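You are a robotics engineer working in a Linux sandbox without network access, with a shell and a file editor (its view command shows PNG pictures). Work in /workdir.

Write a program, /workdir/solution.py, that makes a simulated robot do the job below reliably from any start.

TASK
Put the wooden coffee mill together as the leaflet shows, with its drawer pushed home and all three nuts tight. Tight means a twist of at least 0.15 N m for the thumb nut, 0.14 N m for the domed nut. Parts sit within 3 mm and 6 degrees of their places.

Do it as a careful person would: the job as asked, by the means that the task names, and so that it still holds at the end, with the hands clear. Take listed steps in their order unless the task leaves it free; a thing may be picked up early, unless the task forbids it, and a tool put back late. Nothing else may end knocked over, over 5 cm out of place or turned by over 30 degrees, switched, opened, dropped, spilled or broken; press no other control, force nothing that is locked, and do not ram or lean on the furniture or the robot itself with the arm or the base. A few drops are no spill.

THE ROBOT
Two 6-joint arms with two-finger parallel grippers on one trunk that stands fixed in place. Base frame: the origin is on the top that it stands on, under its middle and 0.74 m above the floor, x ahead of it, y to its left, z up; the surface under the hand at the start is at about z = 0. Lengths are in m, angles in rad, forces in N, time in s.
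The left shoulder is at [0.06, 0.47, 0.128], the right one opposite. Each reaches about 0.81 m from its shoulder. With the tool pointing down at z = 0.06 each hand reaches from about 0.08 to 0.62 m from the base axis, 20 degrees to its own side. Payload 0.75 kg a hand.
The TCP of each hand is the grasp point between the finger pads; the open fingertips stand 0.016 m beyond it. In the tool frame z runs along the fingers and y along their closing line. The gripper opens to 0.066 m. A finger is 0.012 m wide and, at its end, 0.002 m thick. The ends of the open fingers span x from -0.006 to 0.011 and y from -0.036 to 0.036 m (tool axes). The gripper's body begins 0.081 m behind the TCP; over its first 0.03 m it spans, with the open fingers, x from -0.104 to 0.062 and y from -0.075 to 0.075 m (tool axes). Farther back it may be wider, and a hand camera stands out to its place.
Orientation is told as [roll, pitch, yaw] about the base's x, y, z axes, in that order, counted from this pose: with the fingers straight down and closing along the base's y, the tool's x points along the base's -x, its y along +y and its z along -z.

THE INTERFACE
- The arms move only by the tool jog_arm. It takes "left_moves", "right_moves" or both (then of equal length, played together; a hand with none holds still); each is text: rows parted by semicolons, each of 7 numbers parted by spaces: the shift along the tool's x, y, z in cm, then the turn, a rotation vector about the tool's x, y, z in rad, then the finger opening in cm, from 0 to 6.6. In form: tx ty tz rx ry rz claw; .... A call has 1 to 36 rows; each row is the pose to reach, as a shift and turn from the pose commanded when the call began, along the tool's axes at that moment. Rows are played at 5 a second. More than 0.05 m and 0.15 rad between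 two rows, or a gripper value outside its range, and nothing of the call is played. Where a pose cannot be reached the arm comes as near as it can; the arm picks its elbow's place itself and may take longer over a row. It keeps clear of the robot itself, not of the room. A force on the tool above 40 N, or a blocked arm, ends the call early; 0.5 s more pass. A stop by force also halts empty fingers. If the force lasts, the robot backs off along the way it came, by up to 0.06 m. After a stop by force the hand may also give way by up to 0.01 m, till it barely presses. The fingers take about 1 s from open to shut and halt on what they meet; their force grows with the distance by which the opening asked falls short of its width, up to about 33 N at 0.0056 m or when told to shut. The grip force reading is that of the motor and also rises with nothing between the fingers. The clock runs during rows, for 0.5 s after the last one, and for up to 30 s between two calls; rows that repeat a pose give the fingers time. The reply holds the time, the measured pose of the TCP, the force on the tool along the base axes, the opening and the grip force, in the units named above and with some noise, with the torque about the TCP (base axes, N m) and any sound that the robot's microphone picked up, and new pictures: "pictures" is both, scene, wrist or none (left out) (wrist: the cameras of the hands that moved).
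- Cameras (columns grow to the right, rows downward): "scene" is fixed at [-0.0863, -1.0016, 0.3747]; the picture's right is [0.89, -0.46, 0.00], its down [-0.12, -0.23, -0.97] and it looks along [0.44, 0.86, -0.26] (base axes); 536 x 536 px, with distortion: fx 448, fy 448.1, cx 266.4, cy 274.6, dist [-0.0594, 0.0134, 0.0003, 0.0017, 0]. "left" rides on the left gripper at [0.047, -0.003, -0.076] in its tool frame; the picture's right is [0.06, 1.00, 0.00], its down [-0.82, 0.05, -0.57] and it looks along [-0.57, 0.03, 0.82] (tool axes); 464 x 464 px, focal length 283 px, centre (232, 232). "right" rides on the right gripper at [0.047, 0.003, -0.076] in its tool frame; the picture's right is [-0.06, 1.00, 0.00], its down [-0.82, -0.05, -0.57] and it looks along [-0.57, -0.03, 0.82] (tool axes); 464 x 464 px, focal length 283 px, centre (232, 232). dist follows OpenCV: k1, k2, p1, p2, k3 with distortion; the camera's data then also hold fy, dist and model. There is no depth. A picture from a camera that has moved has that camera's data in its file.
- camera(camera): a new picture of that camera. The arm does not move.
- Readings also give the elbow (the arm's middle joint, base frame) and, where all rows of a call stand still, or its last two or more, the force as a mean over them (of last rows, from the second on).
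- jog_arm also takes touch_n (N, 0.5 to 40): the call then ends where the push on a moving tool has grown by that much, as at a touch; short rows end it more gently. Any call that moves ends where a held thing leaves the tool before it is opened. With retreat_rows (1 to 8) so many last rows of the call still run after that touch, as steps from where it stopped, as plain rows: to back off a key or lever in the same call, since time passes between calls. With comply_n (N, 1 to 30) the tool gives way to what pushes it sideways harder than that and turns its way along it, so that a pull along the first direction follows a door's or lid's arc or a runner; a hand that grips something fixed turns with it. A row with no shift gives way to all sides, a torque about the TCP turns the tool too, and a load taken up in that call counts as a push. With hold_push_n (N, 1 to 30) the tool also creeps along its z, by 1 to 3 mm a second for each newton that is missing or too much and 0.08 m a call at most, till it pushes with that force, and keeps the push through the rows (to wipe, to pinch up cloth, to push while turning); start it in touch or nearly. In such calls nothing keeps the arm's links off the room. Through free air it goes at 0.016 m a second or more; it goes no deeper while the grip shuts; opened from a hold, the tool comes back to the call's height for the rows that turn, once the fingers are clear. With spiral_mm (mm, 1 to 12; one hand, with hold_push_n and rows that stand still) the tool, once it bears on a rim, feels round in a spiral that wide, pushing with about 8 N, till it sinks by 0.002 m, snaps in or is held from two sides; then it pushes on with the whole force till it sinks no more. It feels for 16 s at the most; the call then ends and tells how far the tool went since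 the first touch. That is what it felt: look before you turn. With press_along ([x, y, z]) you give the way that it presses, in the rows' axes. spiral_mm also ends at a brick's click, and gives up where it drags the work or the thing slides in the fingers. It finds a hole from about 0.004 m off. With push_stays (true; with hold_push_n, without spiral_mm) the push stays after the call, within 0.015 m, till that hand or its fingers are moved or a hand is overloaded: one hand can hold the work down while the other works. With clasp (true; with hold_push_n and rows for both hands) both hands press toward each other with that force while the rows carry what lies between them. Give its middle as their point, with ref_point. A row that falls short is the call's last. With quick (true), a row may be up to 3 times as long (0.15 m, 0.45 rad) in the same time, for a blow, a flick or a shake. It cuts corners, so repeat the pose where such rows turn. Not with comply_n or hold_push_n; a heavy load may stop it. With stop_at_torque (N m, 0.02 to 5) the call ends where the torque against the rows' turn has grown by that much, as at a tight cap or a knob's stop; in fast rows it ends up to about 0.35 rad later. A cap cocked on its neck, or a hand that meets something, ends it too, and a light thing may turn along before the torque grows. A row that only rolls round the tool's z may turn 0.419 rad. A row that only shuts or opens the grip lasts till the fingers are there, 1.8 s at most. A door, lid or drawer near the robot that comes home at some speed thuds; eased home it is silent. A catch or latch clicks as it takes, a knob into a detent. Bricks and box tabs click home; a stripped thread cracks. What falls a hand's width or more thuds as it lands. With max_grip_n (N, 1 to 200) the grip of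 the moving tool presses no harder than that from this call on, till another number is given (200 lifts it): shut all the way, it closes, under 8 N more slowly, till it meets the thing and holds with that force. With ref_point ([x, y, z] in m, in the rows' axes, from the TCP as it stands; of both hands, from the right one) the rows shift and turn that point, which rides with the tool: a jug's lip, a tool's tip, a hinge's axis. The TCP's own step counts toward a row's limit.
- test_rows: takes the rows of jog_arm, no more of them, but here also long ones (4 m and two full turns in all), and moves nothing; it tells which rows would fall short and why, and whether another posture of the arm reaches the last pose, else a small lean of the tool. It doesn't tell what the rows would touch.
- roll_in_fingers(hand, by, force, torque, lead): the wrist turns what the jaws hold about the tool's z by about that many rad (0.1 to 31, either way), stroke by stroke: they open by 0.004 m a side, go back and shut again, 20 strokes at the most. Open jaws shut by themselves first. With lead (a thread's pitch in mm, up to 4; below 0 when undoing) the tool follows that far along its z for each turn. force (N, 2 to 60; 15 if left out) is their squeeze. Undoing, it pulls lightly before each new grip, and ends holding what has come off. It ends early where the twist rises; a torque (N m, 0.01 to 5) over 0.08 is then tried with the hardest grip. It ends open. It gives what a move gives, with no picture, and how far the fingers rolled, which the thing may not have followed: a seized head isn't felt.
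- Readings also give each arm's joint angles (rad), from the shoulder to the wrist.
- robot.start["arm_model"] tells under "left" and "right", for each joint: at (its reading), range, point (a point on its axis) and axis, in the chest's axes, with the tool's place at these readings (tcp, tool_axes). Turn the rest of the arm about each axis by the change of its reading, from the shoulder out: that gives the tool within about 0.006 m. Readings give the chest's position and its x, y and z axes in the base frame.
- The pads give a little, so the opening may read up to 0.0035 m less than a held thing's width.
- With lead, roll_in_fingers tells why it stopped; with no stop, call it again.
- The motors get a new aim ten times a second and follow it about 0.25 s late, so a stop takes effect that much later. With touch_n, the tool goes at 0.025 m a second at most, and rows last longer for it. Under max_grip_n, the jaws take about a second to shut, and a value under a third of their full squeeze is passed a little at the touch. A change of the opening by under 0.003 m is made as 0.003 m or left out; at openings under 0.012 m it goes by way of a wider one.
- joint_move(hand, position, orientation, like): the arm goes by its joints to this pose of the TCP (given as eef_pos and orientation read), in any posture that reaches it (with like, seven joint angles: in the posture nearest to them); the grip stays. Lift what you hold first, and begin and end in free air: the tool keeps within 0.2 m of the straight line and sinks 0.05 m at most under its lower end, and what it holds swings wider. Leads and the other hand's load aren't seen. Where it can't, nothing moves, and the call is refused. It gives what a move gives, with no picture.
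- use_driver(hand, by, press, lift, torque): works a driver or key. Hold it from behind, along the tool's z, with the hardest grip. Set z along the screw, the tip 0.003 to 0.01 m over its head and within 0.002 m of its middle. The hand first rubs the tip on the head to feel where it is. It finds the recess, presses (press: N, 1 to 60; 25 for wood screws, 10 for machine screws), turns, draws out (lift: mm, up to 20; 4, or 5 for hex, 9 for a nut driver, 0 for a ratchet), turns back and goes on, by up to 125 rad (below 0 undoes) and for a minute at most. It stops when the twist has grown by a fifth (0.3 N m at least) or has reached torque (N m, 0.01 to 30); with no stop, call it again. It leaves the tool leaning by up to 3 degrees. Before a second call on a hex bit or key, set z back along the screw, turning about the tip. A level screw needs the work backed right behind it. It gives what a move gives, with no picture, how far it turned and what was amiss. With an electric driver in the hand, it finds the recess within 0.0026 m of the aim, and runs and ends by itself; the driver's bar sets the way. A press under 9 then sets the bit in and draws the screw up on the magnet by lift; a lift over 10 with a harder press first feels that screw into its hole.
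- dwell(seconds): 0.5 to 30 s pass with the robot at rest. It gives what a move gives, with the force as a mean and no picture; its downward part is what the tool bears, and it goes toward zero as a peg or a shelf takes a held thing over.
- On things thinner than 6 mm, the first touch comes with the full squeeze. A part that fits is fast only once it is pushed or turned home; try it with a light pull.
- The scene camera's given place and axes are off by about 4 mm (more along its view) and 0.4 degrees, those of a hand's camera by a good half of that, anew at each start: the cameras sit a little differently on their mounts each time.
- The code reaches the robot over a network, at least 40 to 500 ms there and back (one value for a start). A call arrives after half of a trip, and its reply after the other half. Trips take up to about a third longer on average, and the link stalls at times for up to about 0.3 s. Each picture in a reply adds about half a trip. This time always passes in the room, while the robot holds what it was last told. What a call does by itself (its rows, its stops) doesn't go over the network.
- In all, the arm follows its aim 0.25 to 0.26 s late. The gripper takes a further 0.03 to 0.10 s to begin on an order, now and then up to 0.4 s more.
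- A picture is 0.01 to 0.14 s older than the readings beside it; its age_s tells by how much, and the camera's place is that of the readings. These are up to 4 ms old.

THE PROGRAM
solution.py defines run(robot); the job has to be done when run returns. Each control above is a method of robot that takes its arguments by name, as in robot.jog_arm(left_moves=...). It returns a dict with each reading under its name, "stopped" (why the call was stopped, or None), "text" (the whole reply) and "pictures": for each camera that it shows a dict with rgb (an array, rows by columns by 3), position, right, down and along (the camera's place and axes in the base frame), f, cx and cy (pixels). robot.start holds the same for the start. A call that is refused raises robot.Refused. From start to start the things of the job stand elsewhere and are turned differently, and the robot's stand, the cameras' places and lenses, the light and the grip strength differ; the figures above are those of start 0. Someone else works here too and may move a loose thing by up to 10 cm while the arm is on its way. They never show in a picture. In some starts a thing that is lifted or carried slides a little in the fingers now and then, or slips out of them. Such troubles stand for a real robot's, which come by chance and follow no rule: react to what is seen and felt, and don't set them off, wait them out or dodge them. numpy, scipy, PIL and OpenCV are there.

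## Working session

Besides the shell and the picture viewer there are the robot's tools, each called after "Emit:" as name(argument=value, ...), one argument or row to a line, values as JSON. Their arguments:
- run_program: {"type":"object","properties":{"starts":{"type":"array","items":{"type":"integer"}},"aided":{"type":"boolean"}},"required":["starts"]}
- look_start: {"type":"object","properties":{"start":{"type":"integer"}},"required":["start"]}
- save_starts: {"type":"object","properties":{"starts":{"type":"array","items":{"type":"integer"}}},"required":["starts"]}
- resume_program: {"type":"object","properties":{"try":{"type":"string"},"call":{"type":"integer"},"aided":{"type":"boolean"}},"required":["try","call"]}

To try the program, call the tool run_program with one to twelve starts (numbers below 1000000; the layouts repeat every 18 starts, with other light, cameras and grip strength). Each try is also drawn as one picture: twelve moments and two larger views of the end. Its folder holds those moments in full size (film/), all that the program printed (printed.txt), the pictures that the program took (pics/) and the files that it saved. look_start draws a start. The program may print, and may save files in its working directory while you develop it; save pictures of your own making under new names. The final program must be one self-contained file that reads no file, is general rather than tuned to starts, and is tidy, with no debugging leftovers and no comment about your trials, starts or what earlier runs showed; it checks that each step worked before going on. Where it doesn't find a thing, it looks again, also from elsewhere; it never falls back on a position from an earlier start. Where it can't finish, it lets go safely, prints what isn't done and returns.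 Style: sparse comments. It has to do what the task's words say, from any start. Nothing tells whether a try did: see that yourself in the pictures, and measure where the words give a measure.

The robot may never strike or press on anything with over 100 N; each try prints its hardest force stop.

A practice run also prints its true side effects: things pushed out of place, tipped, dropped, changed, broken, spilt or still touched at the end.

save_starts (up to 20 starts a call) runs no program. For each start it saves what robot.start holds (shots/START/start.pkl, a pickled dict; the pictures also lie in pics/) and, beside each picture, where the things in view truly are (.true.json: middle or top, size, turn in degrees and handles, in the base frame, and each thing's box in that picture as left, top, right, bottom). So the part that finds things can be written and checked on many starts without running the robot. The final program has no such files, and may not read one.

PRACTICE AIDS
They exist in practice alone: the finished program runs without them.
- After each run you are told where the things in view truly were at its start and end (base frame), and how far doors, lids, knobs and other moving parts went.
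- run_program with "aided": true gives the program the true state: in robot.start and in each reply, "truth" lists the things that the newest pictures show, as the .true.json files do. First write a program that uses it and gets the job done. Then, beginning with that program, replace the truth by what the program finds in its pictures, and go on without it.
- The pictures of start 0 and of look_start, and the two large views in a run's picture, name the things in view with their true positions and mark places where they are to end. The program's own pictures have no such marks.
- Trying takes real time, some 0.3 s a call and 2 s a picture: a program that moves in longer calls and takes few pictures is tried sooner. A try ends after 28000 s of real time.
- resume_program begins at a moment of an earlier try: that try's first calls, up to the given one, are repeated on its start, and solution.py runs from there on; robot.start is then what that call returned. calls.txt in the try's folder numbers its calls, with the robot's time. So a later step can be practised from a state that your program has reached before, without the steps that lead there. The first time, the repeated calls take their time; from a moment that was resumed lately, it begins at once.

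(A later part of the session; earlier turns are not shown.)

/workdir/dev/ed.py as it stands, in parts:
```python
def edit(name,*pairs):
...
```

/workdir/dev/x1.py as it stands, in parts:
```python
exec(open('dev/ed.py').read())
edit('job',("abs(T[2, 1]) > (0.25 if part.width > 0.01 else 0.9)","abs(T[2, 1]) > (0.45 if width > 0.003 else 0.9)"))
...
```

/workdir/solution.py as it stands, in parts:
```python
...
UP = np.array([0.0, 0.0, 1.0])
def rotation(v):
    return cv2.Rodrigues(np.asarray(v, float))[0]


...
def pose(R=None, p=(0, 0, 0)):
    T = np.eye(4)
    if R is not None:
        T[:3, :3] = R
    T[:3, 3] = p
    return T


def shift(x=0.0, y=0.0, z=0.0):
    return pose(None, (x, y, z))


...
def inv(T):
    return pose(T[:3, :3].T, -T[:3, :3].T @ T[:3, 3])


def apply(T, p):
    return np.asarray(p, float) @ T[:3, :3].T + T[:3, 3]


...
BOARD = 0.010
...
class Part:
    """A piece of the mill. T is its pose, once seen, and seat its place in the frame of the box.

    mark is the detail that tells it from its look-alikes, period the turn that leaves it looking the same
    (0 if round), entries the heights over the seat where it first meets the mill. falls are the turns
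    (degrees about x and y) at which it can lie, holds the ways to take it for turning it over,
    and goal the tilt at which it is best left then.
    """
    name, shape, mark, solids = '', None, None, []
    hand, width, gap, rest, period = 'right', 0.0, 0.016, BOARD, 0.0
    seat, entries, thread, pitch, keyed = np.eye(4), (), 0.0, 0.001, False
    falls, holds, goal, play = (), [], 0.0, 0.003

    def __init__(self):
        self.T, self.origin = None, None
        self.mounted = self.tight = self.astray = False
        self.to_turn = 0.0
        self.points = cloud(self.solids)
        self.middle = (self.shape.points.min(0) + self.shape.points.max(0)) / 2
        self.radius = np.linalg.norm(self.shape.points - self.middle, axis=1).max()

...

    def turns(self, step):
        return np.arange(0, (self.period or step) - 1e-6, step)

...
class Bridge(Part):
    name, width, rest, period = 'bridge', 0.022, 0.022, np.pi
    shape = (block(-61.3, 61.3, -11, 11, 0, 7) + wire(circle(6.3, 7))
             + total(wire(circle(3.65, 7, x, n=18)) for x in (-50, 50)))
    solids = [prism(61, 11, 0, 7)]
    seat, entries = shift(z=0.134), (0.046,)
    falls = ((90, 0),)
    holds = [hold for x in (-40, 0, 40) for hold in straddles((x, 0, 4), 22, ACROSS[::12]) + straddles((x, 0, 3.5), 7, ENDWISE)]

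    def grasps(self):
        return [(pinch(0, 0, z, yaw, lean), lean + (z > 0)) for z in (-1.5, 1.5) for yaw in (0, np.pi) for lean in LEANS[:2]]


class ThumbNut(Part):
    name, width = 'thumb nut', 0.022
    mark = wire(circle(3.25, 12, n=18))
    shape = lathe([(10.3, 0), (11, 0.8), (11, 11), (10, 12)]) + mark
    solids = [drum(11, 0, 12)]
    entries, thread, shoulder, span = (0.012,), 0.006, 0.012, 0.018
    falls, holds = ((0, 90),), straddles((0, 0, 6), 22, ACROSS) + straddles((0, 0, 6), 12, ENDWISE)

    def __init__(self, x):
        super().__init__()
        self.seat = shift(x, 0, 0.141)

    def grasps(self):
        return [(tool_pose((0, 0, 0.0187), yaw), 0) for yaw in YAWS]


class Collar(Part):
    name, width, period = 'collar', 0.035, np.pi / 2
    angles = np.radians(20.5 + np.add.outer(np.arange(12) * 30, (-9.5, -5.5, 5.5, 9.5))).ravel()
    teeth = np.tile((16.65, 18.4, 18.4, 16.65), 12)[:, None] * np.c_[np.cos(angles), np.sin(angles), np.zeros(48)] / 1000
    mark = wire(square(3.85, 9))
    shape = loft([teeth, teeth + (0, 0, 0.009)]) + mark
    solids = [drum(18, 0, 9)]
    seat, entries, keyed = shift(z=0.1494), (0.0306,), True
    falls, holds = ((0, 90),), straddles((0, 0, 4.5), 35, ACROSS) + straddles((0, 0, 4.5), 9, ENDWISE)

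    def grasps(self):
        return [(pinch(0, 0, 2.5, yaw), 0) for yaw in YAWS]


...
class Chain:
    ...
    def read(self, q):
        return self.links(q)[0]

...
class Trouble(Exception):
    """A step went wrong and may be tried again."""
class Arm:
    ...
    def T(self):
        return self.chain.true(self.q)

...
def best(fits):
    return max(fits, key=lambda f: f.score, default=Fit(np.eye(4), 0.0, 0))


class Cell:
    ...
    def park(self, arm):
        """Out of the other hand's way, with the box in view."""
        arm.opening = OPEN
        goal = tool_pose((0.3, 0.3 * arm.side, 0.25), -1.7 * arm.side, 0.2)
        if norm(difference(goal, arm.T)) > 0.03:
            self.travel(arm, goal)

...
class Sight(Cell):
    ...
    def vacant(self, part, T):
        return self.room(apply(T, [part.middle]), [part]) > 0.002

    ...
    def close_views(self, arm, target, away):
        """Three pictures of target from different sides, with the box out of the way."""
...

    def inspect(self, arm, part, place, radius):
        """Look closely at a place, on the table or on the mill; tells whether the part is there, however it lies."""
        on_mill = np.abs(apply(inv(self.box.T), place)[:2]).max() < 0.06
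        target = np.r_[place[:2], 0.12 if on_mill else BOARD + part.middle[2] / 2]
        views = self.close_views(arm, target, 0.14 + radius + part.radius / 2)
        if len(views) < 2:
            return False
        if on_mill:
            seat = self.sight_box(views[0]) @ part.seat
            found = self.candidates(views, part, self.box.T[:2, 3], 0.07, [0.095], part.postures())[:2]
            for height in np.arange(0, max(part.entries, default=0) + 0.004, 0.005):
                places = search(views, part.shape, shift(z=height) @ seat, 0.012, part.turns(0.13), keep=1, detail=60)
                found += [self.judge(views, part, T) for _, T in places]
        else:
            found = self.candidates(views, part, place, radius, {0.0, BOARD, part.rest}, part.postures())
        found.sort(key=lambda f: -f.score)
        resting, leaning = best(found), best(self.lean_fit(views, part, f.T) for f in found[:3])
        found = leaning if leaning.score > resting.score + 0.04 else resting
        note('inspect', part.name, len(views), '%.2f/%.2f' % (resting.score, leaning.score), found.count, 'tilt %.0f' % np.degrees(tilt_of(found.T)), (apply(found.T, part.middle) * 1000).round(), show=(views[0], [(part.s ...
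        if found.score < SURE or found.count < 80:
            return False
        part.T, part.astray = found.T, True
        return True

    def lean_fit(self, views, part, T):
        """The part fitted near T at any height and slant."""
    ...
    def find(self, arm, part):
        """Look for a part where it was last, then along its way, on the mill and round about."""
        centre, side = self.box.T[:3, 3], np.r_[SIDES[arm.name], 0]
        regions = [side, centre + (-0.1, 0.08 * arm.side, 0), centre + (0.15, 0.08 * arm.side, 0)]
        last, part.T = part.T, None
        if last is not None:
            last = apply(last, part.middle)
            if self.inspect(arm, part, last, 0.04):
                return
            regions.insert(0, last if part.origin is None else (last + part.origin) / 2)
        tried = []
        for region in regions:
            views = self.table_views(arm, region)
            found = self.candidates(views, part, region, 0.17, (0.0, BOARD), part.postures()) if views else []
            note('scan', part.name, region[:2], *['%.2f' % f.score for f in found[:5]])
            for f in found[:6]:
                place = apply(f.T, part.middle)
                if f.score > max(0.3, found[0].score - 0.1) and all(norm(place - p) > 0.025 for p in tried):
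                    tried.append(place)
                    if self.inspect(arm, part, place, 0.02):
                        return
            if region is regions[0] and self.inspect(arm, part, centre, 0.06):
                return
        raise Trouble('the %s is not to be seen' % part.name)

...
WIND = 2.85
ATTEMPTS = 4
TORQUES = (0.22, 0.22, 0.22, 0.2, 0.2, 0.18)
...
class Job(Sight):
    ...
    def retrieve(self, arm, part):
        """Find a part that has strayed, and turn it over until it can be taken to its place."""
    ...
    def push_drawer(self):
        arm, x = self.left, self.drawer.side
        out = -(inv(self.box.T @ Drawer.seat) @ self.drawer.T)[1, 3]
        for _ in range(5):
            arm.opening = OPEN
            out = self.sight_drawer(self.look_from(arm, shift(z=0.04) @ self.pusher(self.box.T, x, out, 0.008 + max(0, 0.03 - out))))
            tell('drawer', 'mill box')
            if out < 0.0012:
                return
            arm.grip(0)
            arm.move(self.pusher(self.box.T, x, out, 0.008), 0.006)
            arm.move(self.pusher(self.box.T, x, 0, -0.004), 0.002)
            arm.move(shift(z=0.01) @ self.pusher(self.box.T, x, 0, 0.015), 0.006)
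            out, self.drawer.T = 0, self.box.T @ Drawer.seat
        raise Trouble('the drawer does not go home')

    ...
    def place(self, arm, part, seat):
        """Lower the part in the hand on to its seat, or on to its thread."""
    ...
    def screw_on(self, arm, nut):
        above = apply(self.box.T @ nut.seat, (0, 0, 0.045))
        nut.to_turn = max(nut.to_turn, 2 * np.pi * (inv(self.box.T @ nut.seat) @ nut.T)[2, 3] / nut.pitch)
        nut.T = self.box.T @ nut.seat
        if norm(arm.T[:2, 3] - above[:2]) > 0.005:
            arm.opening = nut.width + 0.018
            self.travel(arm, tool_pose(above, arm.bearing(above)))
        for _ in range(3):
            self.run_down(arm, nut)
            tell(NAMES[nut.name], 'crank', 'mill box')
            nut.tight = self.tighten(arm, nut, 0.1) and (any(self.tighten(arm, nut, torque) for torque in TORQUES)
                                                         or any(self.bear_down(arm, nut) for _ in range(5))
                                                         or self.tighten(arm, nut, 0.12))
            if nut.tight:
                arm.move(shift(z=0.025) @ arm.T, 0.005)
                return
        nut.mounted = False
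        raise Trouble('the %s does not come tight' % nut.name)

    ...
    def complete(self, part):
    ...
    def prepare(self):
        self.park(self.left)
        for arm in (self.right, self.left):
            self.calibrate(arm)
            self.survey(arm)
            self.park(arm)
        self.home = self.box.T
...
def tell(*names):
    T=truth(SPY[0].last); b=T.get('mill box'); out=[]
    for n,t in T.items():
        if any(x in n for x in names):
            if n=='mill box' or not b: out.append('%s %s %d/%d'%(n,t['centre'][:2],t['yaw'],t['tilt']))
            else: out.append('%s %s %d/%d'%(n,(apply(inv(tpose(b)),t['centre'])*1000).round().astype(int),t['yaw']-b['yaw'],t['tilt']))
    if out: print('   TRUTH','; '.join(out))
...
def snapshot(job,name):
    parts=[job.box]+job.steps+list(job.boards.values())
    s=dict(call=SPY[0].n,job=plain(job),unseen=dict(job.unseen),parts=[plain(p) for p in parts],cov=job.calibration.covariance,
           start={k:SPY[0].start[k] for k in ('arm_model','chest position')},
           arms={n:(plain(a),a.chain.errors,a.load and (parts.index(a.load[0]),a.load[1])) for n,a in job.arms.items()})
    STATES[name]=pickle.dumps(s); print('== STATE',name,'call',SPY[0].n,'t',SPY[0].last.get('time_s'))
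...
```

```bash
cd /workdir; cat dev/arm.py
```

```text
FRICTION = np.array([0.003, 0.007, 0.006, 0.003, 0.0045, 0.003])
LOAD_FRICTION = np.array([0, 0.0017, 0, 0, 0, 0])
SAG = np.array([0, 0.0032, 0.0021, 0, 0, 0])
RUN_UP = np.array([0.012, 0.012, 0.012, 0.02, 0.015, 0.02])
EASE = (1, 0.78, 0.58, 0.41, 0.27, 0.16, 0.07, 0)
STRETCH = 0.597


class Trouble(Exception):
    """A step went wrong and may be tried again."""


class Arm:
    """One hand: moves in true coordinates, makes up for joint friction and takes pictures."""

    def __init__(self, robot, name):
        self.robot, self.name = robot, name
        self.side = 1 if name == 'left' else -1
        self.chain = Chain(robot.start['arm_model'][name], np.array(robot.start['chest position']))
        camera = robot.start['pictures'][name]
        axes = Rot.from_matrix(np.array([camera['right'], camera['down'], camera['along']]).T).as_matrix()
        self.given_mount = inv(read_pose(robot.start, name)) @ pose(axes, camera['position'])
        self.opening = OPEN
        self.note(robot.start)
        self.forget()
        self.load, self.grasped = None, None

    @property
    def mount(self):
        return moved(self.given_mount, self.chain.errors[18:])

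    @property
    def T(self):
        return self.chain.true(self.q)

    def note(self, reply):
        self.reply = reply
        joints = np.array(reply[self.name + '_joint angles'])[Chain.USED]
        self.q = self.chain.solve(read_pose(reply, self.name), joints, self.chain.read)[0]
        self.width = reply[self.name + '_grip_width']

    def lag(self, q, heading):
        """How far the command has to lie beyond q for joints that arrive with this heading."""
        load = self.chain.gravity(q)
        return heading * (FRICTION + LOAD_FRICTION * np.abs(load)) - SAG * load

    def play(self, aims, **options):
        """Send joint aims as rows; tells whether all were played."""
        origin = inv(self.chain.read(self.aim))
        steps = [origin @ self.chain.read(aim) for aim in aims]
        rows = [' '.join('%.4f' % v for v in np.r_[D[:3, 3] * 100, rotvec(D[:3, :3]), self.opening * 100]) for D in steps]
        return self.jog(rows, aims[-1], **options)

    def jog(self, rows, aim, **options):
        self.note(self.robot.jog_arm(**{self.name + '_moves': '; '.join(rows)}, **options))
        self.aim = aim
        slipped = self.load and ('left the tool' in self.reply['text'] or self.width < 0.0003)
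        if not (slipped or self.reply['stopped'] or 'out of reach' in self.reply['text']):
            return True
        self.forget()
        if slipped:
            (part, grip), self.load = self.load, None
            part.T = self.T @ grip
            raise Trouble('the %s slipped out of the fingers' % part.name)
        return False

    def forget(self):
        self.heading, self.goal = np.zeros(6), self.q
        self.aim = self.q + self.lag(self.q, self.heading)

    def reach(self, goal, near=None):
        """Joint angles that put the tool at goal with the elbow still bent, or None."""
        wrist = apply(goal, (0, 0, -0.2)) - self.chain.shoulder
        if norm(wrist) > STRETCH + 0.03:
            return None
        if near is None:
            bearing = np.arctan2(wrist[1], wrist[0])
            twist = wrap(bearing - yaw_of(goal @ pose(DOWN)))
            near = np.array([-self.side * bearing, 0.2, 1.4, 0, 1.55, -self.side * twist])
        q, ok = self.chain.solve(goal, near, margin=0.06)
        return q if ok and self.stretch(q) < STRETCH else None

    def stretch(self, q):
        return norm(self.chain.links(q)[2][4] - self.chain.shoulder)

    def line(self, goal, step=0.03, start=None):
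        """Joint angles along the straight line to goal."""
        q = self.q if start is None else start
        T = self.chain.true(q)
        d = difference(goal, T)
        n = int(np.ceil(max(norm(d[:3]) / step, norm(d[3:]) / min(0.11, 8 * step), 1e-6)))
        path = [q]
        for k in range(1, n + 1):
            q, ok = self.chain.solve(moved(T, d * k / n), q, margin=0.03)
            if not ok:
                raise Trouble('the %s hand cannot reach there' % self.name)
            path.append(q)
        return path

    def sweep(self, a, b, step=0.03):
        """Joint angles evenly between a and b, near enough for one row each."""
        poses = [self.chain.read(q) for q in np.linspace(a, b, 7)]
        d = np.array([difference(A, B) for A, B in zip(poses, poses[1:])])
        rows = 6 * max(np.linalg.norm(d[:, :3], axis=1).max() / step, np.linalg.norm(d[:, 3:], axis=1).max() / 0.11)
        return list(np.linspace(a, b, int(rows) + 2))

    def follow(self, path, learn=1.0, hold=1, **options):
        """Go along joint angles. In free air, learn takes up that share of what is missed at the end."""
        aims, travel = [], np.zeros(6)
        for a, b in zip(path, path[1:]):
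            self.heading = np.clip(self.heading + (b - a) / 0.001, -1, 1)
            travel = np.where((b - a) * travel >= 0, travel, 0) + b - a
            aims.append(b + self.lag(b, self.heading))
        aims = self.sweep(self.aim, aims[0], 0.045)[1:-1] + aims + aims[-1:] * hold
        while aims:
            count = 36 if len(aims) <= 36 else 30
            if not self.play(aims[:count], **options):
                raise Trouble('the %s hand was stopped: %s' % (self.name, self.reply['stopped'] or 'out of reach'))
            aims = aims[count:]
        self.goal = path[-1]
        self.aim = self.aim + learn * (np.abs(travel) > 0.004) * np.clip(self.q - self.goal, -0.01, 0.01)

    def move(self, goal, step=0.03, **options):
        self.follow(self.line(goal, step), **options)

    def go_on(self, goal, step=0.001, learn=0.0, **options):
        """Slowly on to goal from where the last move was meant to end."""
        self.follow(self.line(goal, step, self.goal), learn, **options)

    def settle(self, goal, tolerance=0.0004, height=0.002, tries=4, back=(0, 0, 0.008)):
        """Come in on goal slowly and with every joint running, as a joint at rest sticks."""
        q = self.line(goal)[-1]
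        run_up = self.line(shift(*back) @ goal, start=q)[-1] - q
        J = self.chain.jacobian(q, goal[:3, 3])[:3]
        for j in np.nonzero(np.abs(run_up) < RUN_UP)[0]:
            sign = np.sign(run_up[j]) if abs(run_up[j]) > 0.004 else -1 if J[:2, j] @ (J @ run_up)[:2] > 0 else 1
            run_up[j] = sign * RUN_UP[j]
        for _ in range(tries):
            self.follow(self.sweep(self.q, q + run_up, 0.015) + [q + run_up * s for s in EASE], learn=0.7)
            miss = difference(self.T, goal)
            if norm(miss[:2]) < tolerance and abs(miss[2]) < height:
                break
        return miss

    def relax(self, share=0.5):
        """Take back the push of a command that lies beyond what the tool touches."""
        self.goal = self.q
        self.play([self.q + self.lag(self.q, share * self.heading)] * 2)

    @property
    def twist(self):
        return self.reply[self.name + '_torque'][2]

    def roll(self, angle, step=0.4, **options):
        """Turn the last joint alone; tells whether it went all the way."""
        for part in np.diff(np.linspace(0, angle, int(abs(angle) / step / 34) + 2)):
            shares = np.linspace(0, 1, int(abs(part) / step) + 2)[1:]
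            rows = ['0 0 0 0 0 %.4f %.4f' % (s * part, self.opening * 100) for s in [*shares, 1]]
            if not self.jog(rows, self.aim + np.eye(6)[5] * part, **options):
                return False
        return True

    def grip(self, opening):
        self.opening = opening
        if not self.play([self.aim] * 2):
            self.play([self.aim] * 2)

    def look(self):
        reply = self.robot.camera(camera=self.name)
        if self.name + '_eef_pos' in reply:
            self.note(reply)
        view = View(reply['pictures'][self.name], self.T @ self.mount)
        view.q, view.width, view.tool = self.q, self.width, self.T
        view.cover(finger_areas(self.width), inv(self.mount))
        return view

    def aimed(self, target, yaw, tilt, distance):
        """The tool pose from which the camera looks at target, tilt away from straight down."""
        T = tool_pose((0, 0, 0), yaw, tilt - CAMERA_TILT)
        camera = T @ self.mount
        return shift(*(np.array(target) - distance * camera[:3, 2] - camera[:3, 3])) @ T

    def bearing(self, p):
        return np.arctan2(*(np.array(p[:2]) - self.chain.shoulder[:2])[::-1])


class Calibration:
    """Finds both arms' errors from sightings of things that stand upright at a known height."""

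    def __init__(self, arms):
        self.arms, self.sightings, self.marks, self.fingers = arms, [], [], {}
        self.covariance = np.eye(len(Chain.SIGMA) * len(arms))

    def new_mark(self, T):
        self.marks.append(T)
        return len(self.marks) - 1

    def camera_jacobian(self, arm, q, point):
        """How the errors, in sigmas, move what the camera sees at point."""
        J = arm.chain.jacobian(q, point)
        tool = arm.chain.true(q)
        blocks = [J, J * arm.chain.gravity(q)]
        for R, pivot in ((np.eye(3), arm.chain.shoulder), (tool[:3, :3], (tool @ arm.mount)[:3, 3])):
            blocks.append(np.block([[R, np.cross(R.T, point - pivot).T], [np.zeros((3, 3)), R]]))
        return np.hstack(blocks) * Chain.SIGMA

    def doubt(self, arm, q, point):
        n, k = len(Chain.SIGMA), self.arms.index(arm)
        J = self.camera_jacobian(arm, q, point)
        return J @ self.covariance[k * n:k * n + n, k * n:k * n + n] @ J.T

    def add(self, arm, view, found, mark):
        floor = np.diag(np.r_[[0.0003] * 3, [0.002] * 3] ** 2)
        weight = np.linalg.cholesky(np.linalg.inv(4 * found.covariance + floor)).T
        self.sightings.append((arm, view.q, inv(view.T) @ found.T, weight, mark))

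    def solve(self):
        n = len(Chain.SIGMA)
        first = n * len(self.arms)
        size = first + 3 * len(self.marks)
        scale = np.maximum(Chain.SIGMA, 1e-9)
        for _ in range(4):
            H = np.diag(np.r_[np.ones(first), np.ones(size - first) * 1e-2])
            g = np.r_[np.concatenate([arm.chain.errors / scale for arm in self.arms]), np.zeros(size - first)]
            for k, arm in enumerate(self.arms):
                if arm.name in self.fingers:
                    offset, weight = self.fingers[arm.name]
                    J, part = weight * Chain.SIGMA[18:], slice(k * n + 18, k * n + n)
                    H[part, part] += J.T @ J
                    g[part] += J.T @ weight @ (arm.chain.errors[18:] - offset)
            self.misfit = []
            for arm, q, seen, weight, mark in self.sightings:
                T, k = arm.chain.true(q) @ arm.mount @ seen, self.arms.index(arm)
                r = weight @ difference(T, self.marks[mark])
                J = np.zeros((6, size))
                J[:, k * n:k * n + n] = weight @ self.camera_jacobian(arm, q, T[:3, 3])
                J[:, first + 3 * mark:first + 3 * mark + 3] = -weight[:, [0, 1, 5]]
                self.misfit.append(norm(r))
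                trust = 1 if _ < 2 else 1 / (1 + (norm(r) / 5) ** 2)
                H += trust * J.T @ J
                g += trust * J.T @ r
            step = -np.linalg.solve(H, g)
            for k, arm in enumerate(self.arms):
                arm.chain.errors = arm.chain.errors + step[k * n:k * n + n] * Chain.SIGMA
            for m, (x, y, turn) in enumerate(step[first:].reshape(-1, 3)):
                self.marks[m] = moved(self.marks[m], np.array([x, y, 0, 0, 0, turn]))
        self.covariance = np.linalg.inv(H)[:first, :first]
```

```bash
cd /workdir; ./s 039 x4 c3 100 101 102 129 130 131
```

```text
(no output)
```

View /workdir/v/a.png

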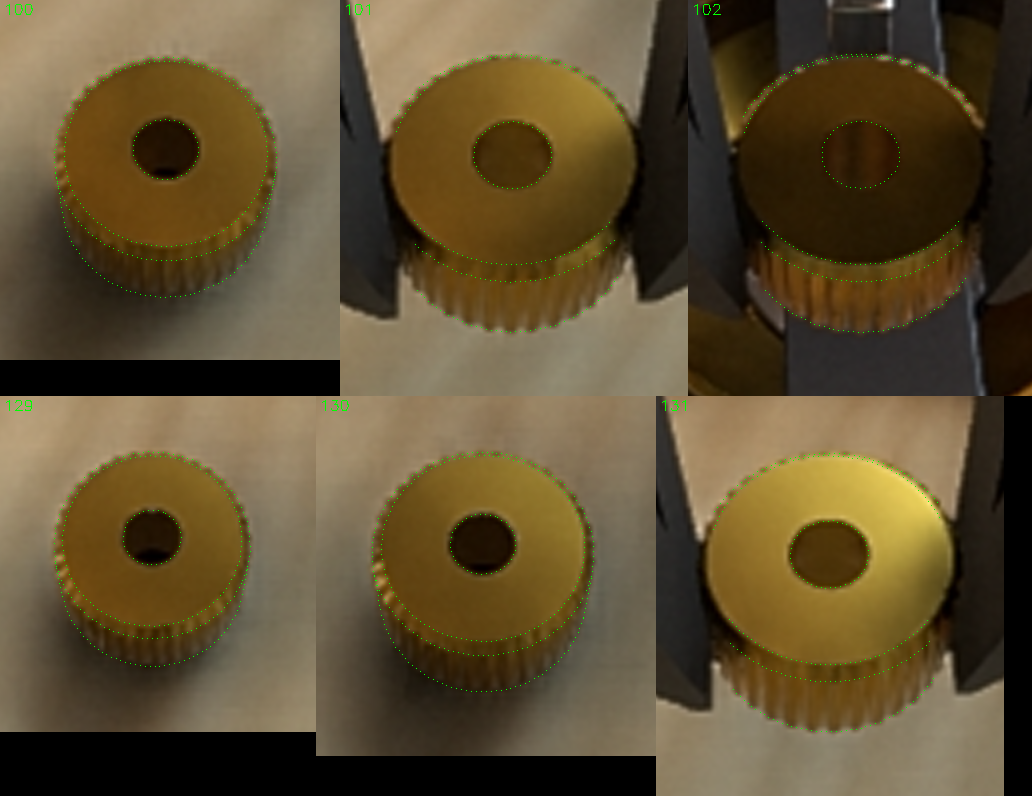

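```bash
cd /workdir; for f in parts cell job; do cp dev/$f.py dev/${f}_v4.py; done; cat dev/ed.py; python3 - <<'P'
exec(open('dev/ed.py').read())
edit('parts',
("""    and goal the tilt at which it is best left then.
""","""    and goal the tilt at which it is best left then. A reversible part looks the same upside down.
"""),
("    falls, holds, goal, play = (), [], 0.0, 0.003\n","    falls, holds, goal, play, reversible = (), [], 0.0, 0.003, False\n"),
("    def turns(self, step):",'''    def reverse(self):
        self.T = self.T @ shift(*self.middle) @ pose(rotation((np.pi, 0, 0))) @ shift(*-self.middle)

    def turns(self, step):'''),
("    falls = ((90, 0),)\n","    falls, reversible = ((90, 0),), True\n"),
("    entries, thread, shoulder, span = (0.012,), 0.006, 0.012, 0.018\n","    entries, thread, shoulder, span, reversible = (0.012,), 0.006, 0.012, 0.018, True\n"),
("    seat, entries, keyed = shift(z=0.1494), (0.0306,), True\n","    seat, entries, keyed, reversible = shift(z=0.1494), (0.0306,), True, True\n"))
edit('job',
("ATTEMPTS = 4","ATTEMPTS = 6"),
("""        for _ in range(4):
            self.find(arm, part)
""","""        for _ in range(5):
            axis = UP if part.T is None else part.T[:3, 2]
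            self.find(arm, part)
            if part.reversible and part.T[:3, 2] @ axis < 0:
                part.reverse()
"""),
("""        nut.mounted = False
        raise Trouble('the %s does not come tight' % nut.name)""","""        # A nut that spins freely after a fall is on upside down.
        if nut.astray and nut.reversible:
            nut.reverse()
        nut.mounted = False
        raise Trouble('the %s does not come tight' % nut.name)"""))
edit('cell',
("""        on_mill = np.abs(apply(inv(self.box.T), place)[:2]).max() < 0.06
        target = np.r_[place[:2], 0.12 if on_mill else BOARD + part.middle[2] / 2]
        views = self.close_views(arm, target, 0.14 + radius + part.radius / 2)
""","""        on_mill = self.over_mill(place)
        target = apply(self.box.T, (0, 0, 0.13)) if on_mill else np.r_[place[:2], BOARD + part.middle[2] / 2]
        views = self.close_views(arm, target, 0.14 + (0.06 if on_mill else radius) + part.radius / 2)
"""),
("""        resting, leaning = best(found), best(self.lean_fit(views, part, f.T) for f in found[:3])
""","""        leaning = [self.lean_fit(views, part, f.T) for f in found[:3]]
        resting, leaning = best(found), best(f for f in leaning if on_mill or self.vacant(part, f.T))
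"""),
("    def inspect(self, arm, part, place, radius):","""    def over_mill(self, place):
        return np.abs(apply(inv(self.box.T), place)[:2]).max() < 0.06

    def inspect(self, arm, part, place, radius):"""),
("            if self.inspect(arm, part, last, 0.04):","            if (last[2] < 0.08 or self.over_mill(last)) and self.inspect(arm, part, last, 0.04):"))
P
grep -n "def hidden" -A22 dev/vis.py; ./f; wc solution.py; cat dev/check.py
```

```text
def edit(name,*pairs):
    p=f'/workdir/dev/{name}.py'; s=open(p).read()
    for pair in pairs:
        if len(pair)==3:
            a,b,new=pair; i=s.index(a); j=s.index(b,i+1) if b else len(s); s=s[:i]+new+s[j:]
        else:
            assert s.count(pair[0])>=1, pair[0]
            s=s.replace(*pair)
    open(p,'w').write(s)
85:def hidden(points, scene):
86-    """Which points (camera frame) lie behind a face of the (shape, pose in the camera frame) pairs."""
87-    out = np.zeros(len(points), bool)
88-    rays = points.astype(np.float32)
89-    reach = 1 - 0.0007 / np.linalg.norm(points, axis=1)
90-    for shape, T in scene:
91-        a, b, c = apply(T, shape.points)[shape.faces].transpose(1, 0, 2)
92-        volume = np.einsum('ij,ij->i', a, np.cross(b, c))
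93-        front = volume < 0
94-        a, b, c, volume = a[front], b[front], c[front], volume[front]
95-        u, v, w = (rays @ np.cross(p, q).T.astype(np.float32) for p, q in ((a, b), (b, c), (c, a)))
96-        i, j = np.nonzero((u <= 0) & (v <= 0) & (w <= 0))
97-        near = volume[j] > (u[i, j] + v[i, j] + w[i, j]) * reach[i]
98-        out[i[near]] = True
99-    return out
100-
101-
102-class View:
103-    """A hand camera's picture, with the camera's pose and the area that the fingers cover."""
104-
105-    def __init__(self, picture, T):
106-        self.rgb = np.asarray(picture['rgb'])
107-        self.image = cv2.GaussianBlur(self.rgb.astype(np.float32), (0, 0), 0.6)
ok 1993 lines
 1993 12005 94459 solution.py
import symtable,builtins,sys
src=open('/workdir/solution.py').read(); top=symtable.symtable(src,'solution.py','exec')
known={"RESUME"}|{s.get_name() for s in top.get_symbols() if s.is_assigned() or s.is_imported() or s.is_namespace()}|set(dir(builtins))
def walk(t):
    for s in t.get_symbols():
        if s.is_referenced() and s.is_global() and s.get_name() not in known: print('UNDEFINED',s.get_name(),'in',t.get_name())
    for c in t.get_children(): walk(c)
walk(top); exec(compile(src,'solution.py','exec'),{'__name__':'x'}); print('ok',src.count('\n'),'lines')
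```

Emit:
run_program(
  starts=[100,101],
)

```text
start 100: the program ran to its end; ended at 1563 s after 694 calls; force stops 0; side effects: none; picture: runs/040_start100/film.png
truly, at the start (base frame, m): mill box middle [0.265, -0.102, 0.077], turned -121.0 degrees; grounds drawer middle [0.282, 0.316, 0.031], turned -107.0 degrees; burr ring middle [0.397, 0.297, 0.027], turned -107.0 degrees; burr shaft middle [0.354, 0.205, 0.075], turned -107.0 degrees; brass hopper middle [0.215, 0.195, 0.027], turned -107.0 degrees; shaft bridge middle [0.418, -0.357, 0.026], turned -91.0 degrees; notched collar middle [0.296, -0.445, 0.015], turned -91.0 degrees; mill crank middle [0.34, -0.349, 0.04], turned -91.0 degrees; domed nut middle [0.237, -0.394, 0.02], turned -91.0 degrees; thumb nut middle [0.249, -0.274, 0.016], turned -91.0 degrees; thumb nut middle [0.248, -0.334, 0.016], turned -91.0 degrees; mill fittings board middle [0.328, -0.355, 0.011], turned -91.0 degrees; box mill leaflet middle [0.614, -0.397, 0.133], turned -86.0 degrees; mill parts board middle [0.303, 0.242, 0.012], turned -107.0 degrees
truly, at the end (base frame, m): mill box middle [0.251, -0.088, 0.077], turned -123.0 degrees; grounds drawer middle [0.235, -0.076, 0.031], turned -123.0 degrees; burr ring middle [0.252, -0.089, 0.092], turned 173.0 degrees; burr shaft middle [0.252, -0.089, 0.117], turned -133.0 degrees; brass hopper middle [0.251, -0.089, 0.116], turned -151.0 degrees; shaft bridge middle [0.252, -0.089, 0.138], turned -122.0 degrees; notched collar middle [0.251, -0.089, 0.154], turned -39.0 degrees; mill crank middle [0.228, -0.126, 0.177], turned -123.0 degrees; domed nut middle [0.251, -0.09, 0.178], turned 139.0 degrees; thumb nut middle [0.279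, -0.047, 0.147], turned -84.0 degrees; thumb nut middle [0.225, -0.131, 0.147], turned -67.0 degrees; mill fittings board middle [0.328, -0.355, 0.011], turned -91.0 degrees; mill parts board middle [0.302, 0.242, 0.012], turned -107.0 degrees; box mill leaflet middle [0.614, -0.397, 0.133], turned -86.0 degrees
The mill is together.

start 101: the program ran to its end; ended at 1729 s after 848 calls; force stops 0; side effects: none; picture: runs/040_start101/film.png
truly, at the start (base frame, m): mill box middle [0.271, -0.033, 0.077], turned -71.0 degrees; grounds drawer middle [0.276, 0.304, 0.031], turned -90.0 degrees; burr ring middle [0.392, 0.319, 0.027], turned -90.0 degrees; burr shaft middle [0.376, 0.219, 0.075], turned -90.0 degrees; brass hopper middle [0.246, 0.169, 0.027], turned -90.0 degrees; shaft bridge middle [0.418, -0.334, 0.026], turned -86.0 degrees; notched collar middle [0.305, -0.433, 0.015], turned -86.0 degrees; mill crank middle [0.34, -0.334, 0.04], turned -86.0 degrees; domed nut middle [0.241, -0.387, 0.02], turned -86.0 degrees; thumb nut middle [0.243, -0.267, 0.016], turned -86.0 degrees; thumb nut middle [0.247, -0.327, 0.016], turned -86.0 degrees; mill parts board middle [0.316, 0.239, 0.012], turned -90.0 degrees; mill fittings board middle [0.328, -0.341, 0.011], turned -86.0 degrees; box mill leaflet middle [0.623, -0.385, 0.133], turned -85.0 degrees
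truly, at the end (base frame, m): mill box middle [0.275, -0.033, 0.077], turned -75.0 degrees; grounds drawer middle [0.256, -0.037, 0.031], turned -75.0 degrees; burr ring middle [0.277, -0.032, 0.092], turned -135.0 degrees; burr shaft middle [0.277, -0.033, 0.117], turned -174.0 degrees; brass hopper middle [0.278, -0.033, 0.116], turned -134.0 degrees; shaft bridge middle [0.277, -0.033, 0.138], turned -75.0 degrees; notched collar middle [0.277, -0.034, 0.154], turned -81.0 degrees; mill crank middle [0.289, -0.076, 0.178], turned -74.0 degrees; domed nut middle [0.277, -0.034, 0.178], turned 83.0 degrees; thumb nut middle [0.289, -0.081, 0.147], turned -43.0 degrees; thumb nut middle [0.264, 0.016, 0.147], turned -55.0 degrees; mill fittings board middle [0.328, -0.341, 0.011], turned -86.0 degrees; mill parts board middle [0.316, 0.24, 0.012], turned -90.0 degrees; box mill leaflet middle [0.623, -0.385, 0.133], turned -85.0 degrees
Trouble with the domed nut: the right hand was stopped: stopped in row 5 (right hand): the held thing left the tool; the commanded pose is now the measured one.
The mill is together.
```

```bash
cd /workdir; ls runs/040_start101 runs/040_start101/film; grep -n "left the tool" runs/040_start101/calls.txt | cut -c1-300; sed -n '700,720p' runs/040_start101/calls.txt | cut -c1-250
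```

```text
runs/040_start101:
calls.txt
film
film.png
pics
printed.txt
solution.py

runs/040_start101/film:
00_0s.png
01_54s.png
02_100s.png
03_177s.png
04_286s.png
05_399s.png
06_619s.png
07_807s.png
08_1007s.png
09_1244s.png
10_1460s.png
11_1729s.png
700 1442.5 s jog_arm
701 1443.6 s jog_arm
702 1445.0 s jog_arm
703 1449.4 s jog_arm
704 1450.7 s jog_arm
705 1451.9 s jog_arm
706 1452.0 s camera
707 1454.9 s jog_arm
708 1457.8 s jog_arm
709 1460.5 s jog_arm
710 1463.1 s jog_arm
711 1464.2 s jog_arm
712 1465.6 s jog_arm
713 1469.2 s jog_arm
714 1470.5 s jog_arm
715 1471.7 s jog_arm
716 1471.8 s camera
717 1475.0 s jog_arm
718 1476.0 s jog_arm
719 1477.4 s jog_arm
720 1480.7 s jog_arm
```

View /workdir/runs/040_start101/film.png

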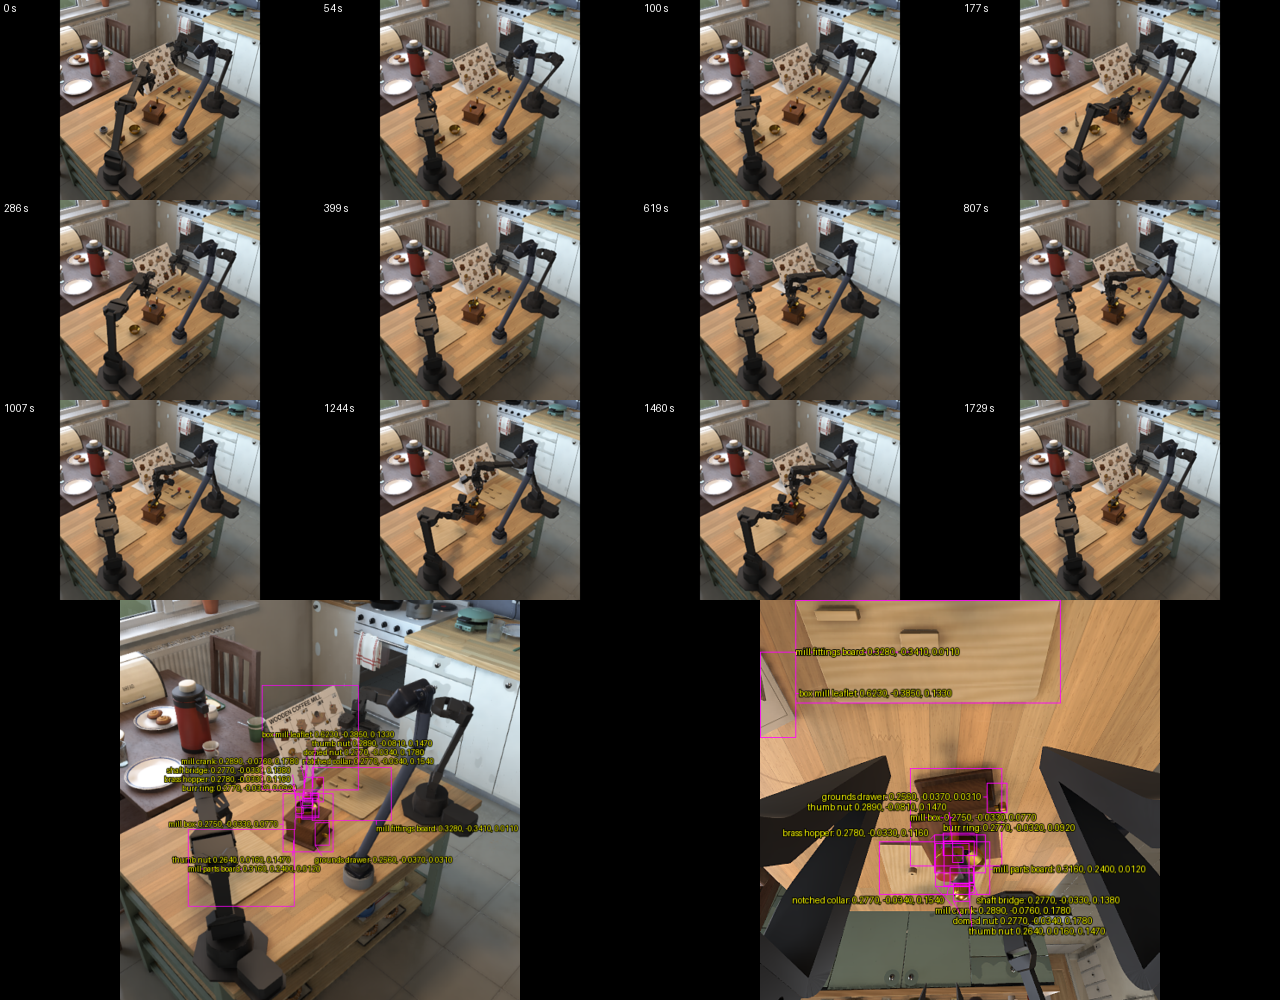

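```bash
cd /workdir; cp solution.py dev/final_040.py; cat > dev/m8.py <<'P'
def main(job,robot):
    if job.box.T is None: job.prepare(); snapshot(job,'cal')
    for k,part in enumerate(job.steps):
        if k<getattr(job,'done',0): continue
        if k==6:
            part.reverse(); part.astray=True; job.park(job.left); job.retrieve(job.right,part)
        job.complete(part); job.done=k+1
        snapshot(job,'done%d'%k)
    for arm in job.arms.values(): job.park(arm)
    tell('')
P
./b m8
```

```text
ok 2087 lines
```

Emit:
run_program(
  starts=[101],
  aided=true,
)

```text
start 101: the program ran to its end; ended at 2455 s after 1073 calls; force stops 0; side effects: none; picture: runs/041_start101/film.png
truly, at the start (base frame, m): mill box middle [0.271, -0.033, 0.077], turned -71.0 degrees; grounds drawer middle [0.276, 0.304, 0.031], turned -90.0 degrees; burr ring middle [0.392, 0.319, 0.027], turned -90.0 degrees; burr shaft middle [0.376, 0.219, 0.075], turned -90.0 degrees; brass hopper middle [0.246, 0.169, 0.027], turned -90.0 degrees; shaft bridge middle [0.418, -0.334, 0.026], turned -86.0 degrees; notched collar middle [0.305, -0.433, 0.015], turned -86.0 degrees; mill crank middle [0.34, -0.334, 0.04], turned -86.0 degrees; domed nut middle [0.241, -0.387, 0.02], turned -86.0 degrees; thumb nut middle [0.243, -0.267, 0.016], turned -86.0 degrees; thumb nut middle [0.247, -0.327, 0.016], turned -86.0 degrees; mill parts board middle [0.316, 0.239, 0.012], turned -90.0 degrees; mill fittings board middle [0.328, -0.341, 0.011], turned -86.0 degrees; box mill leaflet middle [0.623, -0.385, 0.133], turned -85.0 degrees
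truly, at the end (base frame, m): mill box middle [0.281, -0.073, 0.077], turned -75.0 degrees; grounds drawer middle [0.261, -0.077, 0.031], turned -75.0 degrees; burr ring middle [0.282, -0.073, 0.092], turned -138.0 degrees; burr shaft middle [0.282, -0.073, 0.117], turned -174.0 degrees; brass hopper middle [0.281, -0.073, 0.116], turned -137.0 degrees; shaft bridge middle [0.282, -0.073, 0.138], turned -76.0 degrees; notched collar middle [0.283, -0.074, 0.154], turned -80.0 degrees; mill crank middle [0.294, -0.115, 0.178], turned -74.0 degrees; domed nut middle [0.282, -0.074, 0.178], turned 173.0 degrees; thumb nut middle [0.295, -0.121, 0.147], turned -106.0 degrees; thumb nut middle [0.27, -0.024, 0.147], turned -47.0 degrees; mill fittings board middle [0.328, -0.341, 0.011], turned -86.0 degrees; mill parts board middle [0.316, 0.239, 0.012], turned -90.0 degrees; box mill leaflet middle [0.623, -0.385, 0.133], turned -85.0 degrees
```

```bash
cd /workdir; ./q 041
```

```text
## 041_start101
   in out41.6 out0.3 |103 ring s-0.4 |133 shaft s-1.3 |168 hopper s-1.2 |199 bridge s-1.3 |236 thumb |250 thumb s5.6 rd-0.6 .1! .22 .22 .22 .2 .2 .18!
[368] inspect thumb nut 3 0.71/0.71 281.0 tilt 0 [ 245. -269. 16.]
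   thumb nut [217 -95 16] -12/0; thumb nut2 [-50 1 147] 29/0
[368] turn over thumb nut cost 2.40 width 0.022 tilts [180. 85.] leans [40. 55.] [ 0.279 -0.3222 0.0208]
   slid
[393] inspect thumb nut 3 0.72/0.74 247.0 tilt 90 [ 285. -328. 21.]
   thumb nut [284 -71 21] -11/90; thumb nut2 [-50 1 147] 29/0
[393] turn over thumb nut cost 0.88 width 0.022 tilts [90. 30.] leans [10. 50.] [ 0.2846 -0.3439 0.0155]
[418] inspect thumb nut 3 0.71/0.72 282.0 tilt 0 [ 286. -345. 16.]
   thumb nut [301 -75 16] 100/180; thumb nut2 [-50 1 147] 29/0
   |418 thumb |418 thumb |431 thumb s0.1 rd-22.5 .1 rd-45.3 .1 rd-68.0 .1
Trouble with the thumb nut: the thumb nut does not come tight.
   thumb nut [ 50 1 147] 156/180; thumb nut2 [-50 1 147] 29/0
[585] inspect thumb nut 3 0.75/0.74 289.0 tilt 0 [291. -84. 147.]
   thumb nut [ 50 1 147] 156/180; thumb nut2 [-50 1 147] 29/0
[585] turn over thumb nut cost 1.86 width 0.022 tilts [180. 75.] leans [60. 45.] [ 0.2888 -0.2998 0.0204]
   slid
[612] inspect thumb nut 3 0.73/0.73 273.0 tilt 0 [ 293. -296. 16.]
   thumb nut [217 -52 16] -91/0; thumb nut2 [-50 1 147] 29/0
   |612 thumb |612 thumb box0.28
Trouble with the thumb nut: the box is not where it was.
   thumb nut [ 13 6 181] -31/1; thumb nut2 [-50 1 147] 29/0
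[642] inspect thumb nut 3 0.71/0.72 257.0 tilt 0 [ 292. -296. 16.]
   thumb nut [217 -53 16] -91/0; thumb nut2 [-50 1 147] 29/0
   |642 thumb |642 thumb s2.9 rd-0.1 .1! .22 .22 .22 .2 .2 .18! |759 collar s-6.1 |793 crank s-2.8 |828 domed s4.1 rd-4.9 .1! .22 .22 .22 .2 .2 .18 B .2
[957] jog_arm NOTE stopped in row 2 (right hand): the held thing left the tool
   B .2 B .2
[982] jog_arm NOTE stopped in row 3 (right hand): the held thing left the tool
Trouble with the domed nut: the right hand was stopped: stopped in row 3 (right hand): the held thing left the tool; the commanded pose is now the measured one.
   domed nut [ -1 1 178] 93/1
   rd-0.1 .1! .22 .22 .22 .2 .2! crank-161 crank1
   grip 23.8 END box [0.281, -0.073] -75/0; drawer [ -1 -20 31] 0/0; ring [ 0 1 92] -63/0; shaft [ 0 1 117] -99/1; hopper [ 0 0 116] -62/0; ridge [ 0 1 138] -1/0; collar [ 1 2 154] -5/1; crank [ 44 2 178] 1/1; domed nut [ 1 1 178] 248/1; thumb nut [ 50 1 147] -31/0; thumb nut2 [-50 2 147] 28/0; fittings board [271 -24 11] -11/0; parts board [-292 115 12] -15/0; box leaflet [390 250 133] -10/0
```

```bash
cd /workdir; ./o 041 | sed -n '/585. inspect/,/642. inspect/p' | cut -c1-220; echo ...; ./o 041 | sed -n '/828. plan/,$p' | cut -c1-200 | head -90
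```

```text
[585] inspect thumb nut 3 0.75/0.74 289.0 tilt 0 [291. -84. 147.]
 TRUTH mill box [0.274, -0.033] -75/0; thumb nut [ 50 1 147] 156/180; thumb nut2 [-50 1 147] 29/0
[585] turn over thumb nut cost 1.86 width 0.022 tilts [180. 75.] leans [60. 45.] [ 0.2888 -0.2998 0.0204]
[595] closed [ 0.2 -0.4 0.1] width 0.0211 24.1
[597] load 0.71/0.78 69 [ -1. -0. -0.3 0.3 -10.1 0. ] [ -1.2 -0. -0.5 3.6 -34.2 -0. ]
[612] inspect thumb nut 3 0.73/0.73 273.0 tilt 0 [ 293. -296. 16.]
 TRUTH mill box [0.281, -0.07] -74/0; thumb nut [217 -52 16] -91/0; thumb nut2 [-50 1 147] 29/0
[612] plan thumb nut cost 0.87 yaw [30. 90.] lean 0.0
[612] plan thumb nut cost 0.87 yaw [30. 90.] lean 0.0
[621] closed [-0.3 0.1 0.3] width 0.0208 23.9
[623] load 0.71/0.72 115 [ -0.3 -0.1 -0.1 4.2 -15.1 -0. ]
[625] load 0.79/0.80 116 [-0.1 0. 0.1 -4.9 -3.1 -0. ]
[625] box 0.28 329 [ 0.5 -15.7 0.1 11.1]
Trouble with the thumb nut: the box is not where it was.
 TRUTH mill box [0.281, -0.07] -74/0; thumb nut [ 13 6 181] -31/1; thumb nut2 [-50 1 147] 29/0
[636] find box 0.73 343 [ 6.5 -37.1 -0.3 15.5]
[642] inspect thumb nut 3 0.71/0.72 257.0 tilt 0 [ 292. -296. 16.]
...
[828] plan domed nut cost 0.00 yaw [30. 59.] lean 0.0
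[837] closed [-0.2 0.5 0.8] width 0.0208 23.8
[839] load 0.72/0.74 121 [ 0.1 -0.1 -0.2 1.4 -3.8 0. ]
[841] load 0.75/0.76 120 [ 0.3 0.1 0.1 -7.4 15.6 0. ]
[843] load 0.73/0.74 120 [-0.1 -0. 0.1 1. -9.3 0. ]
[848] sunk to 4.1 [ -0.1 0.4 16.2 -11.1 1.1]
 [892] jog_arm NOTE stopped in row 3 (right hand): the torque grew by the amount asked
[893] run down, left -4.9
 TRUTH mill box [0.282, -0.072] -75/0; mill crank [-40 -18 178] 204/0; domed nut [ 0 0 178] 127/0
 [901] jog_arm NOTE stopped in row 4 (right hand): the torque grew by the amount asked
[901] stroke 0.1 True 0.0207 -0.04 -0.1 q6 0.12 49.0 -106.0 -47.0
[911] stroke 0.22 False 0.0207 0.2 -0.3 q6 0.40 37.0 -106.0 -47.0
[918] stroke 0.22 False 0.0207 0.25 -0.4 q6 0.41 34.0 -106.0 -47.0
[925] stroke 0.22 False 0.0207 0.18 -0.4 q6 0.41 34.0 -106.0 -47.0
[932] stroke 0.2 False 0.0207 0.23 -2.2 q6 0.42 17.0 -106.0 -47.0
[939] stroke 0.2 False 0.0208 0.12 0.9 q6 0.42 11.0 -106.0 -47.0
[946] stroke 0.18 False 0.0208 0.14 0.3 q6 0.40 11.0 -106.0 -47.0
[955] bear [ 0.5 -0.3 3.1]
[956] stroke 0.2 False 0.0141 0.16 17.6 q6 0.42 13.0 -106.0 -47.0
 [957] jog_arm NOTE stopped in row 2 (right hand): the held thing left the tool
[966] bear [ 1.2 0.6 -8.2]
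[967] stroke 0.2 False 0.0208 0.19 5.0 q6 0.41 11.0 -106.0 -47.0
[979] bear [ 0.6 -0.4 1.6]
[980] stroke 0.2 False 0.0158 0.07 14.2 q6 0.41 18.0 -106.0 -47.0
 [982] jog_arm NOTE stopped in row 3 (right hand): the held thing left the tool
Trouble with the domed nut: the right hand was stopped: stopped in row 3 (right hand): the held thing left the tool; the commanded pose is now the measured one.
 TRUTH mill box [0.281, -0.073] -75/0; domed nut [ -1 1 178] 93/1
[989] find box 0.73 356 [-0.7 -0. -0.3 1.7]
 [1002] jog_arm NOTE stopped in row 4 (right hand): the torque grew by the amount asked
[1003] run down, left -0.1
 TRUTH mill box [0.281, -0.073] -75/0; mill crank [-41 -17 178] 205/1; domed nut [ -1 1 178] 92/1
 [1011] jog_arm NOTE stopped in row 4 (right hand): the torque grew by the amount asked
[1011] stroke 0.1 True 0.0208 -0.01 -0.1 q6 0.09 14.0 -106.0 -47.0
[1019] stroke 0.22 False 0.0208 0.14 -0.5 q6 0.41 10.0 -106.0 -47.0
[1026] stroke 0.22 False 0.0208 0.14 -0.5 q6 0.41 10.0 -106.0 -47.0
[1034] stroke 0.22 False 0.0208 0.11 0.2 q6 0.43 10.0 -106.0 -47.0
[1041] stroke 0.2 False 0.0208 0.1 -2.5 q6 0.42 10.0 -106.0 -47.0
 [1050] jog_arm NOTE stopped in row 4 (right hand): the torque grew by the amount asked
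[1050] stroke 0.2 True 0.0208 -0.04 -0.3 q6 0.15 10.0 -106.0 -47.0
[1054] seated domed nut 0.77 178 [-0.2 0.4 1.3 -4.5 -0.6 -0. ]
 TRUTH mill box [0.281, -0.073] -75/0; domed nut [ -1 1 178] 86/0
[1059] crank at -161 0.70 194
 TRUTH mill crank [-42 -13 178] 199/0
[1072] crank at 1 0.82 185
 TRUTH mill crank [ 44 2 178] 1/1
 TRUTH mill box [0.281, -0.073] -75/0; grounds drawer [ -1 -20 31] 0/0; burr ring [ 0 1 92] -63/0; burr shaft [ 0 1 117] -99/1; brass hopper [ 0 0 116] -62/0; shaft bridge [ 0 1 138] -1/0; notched col
```

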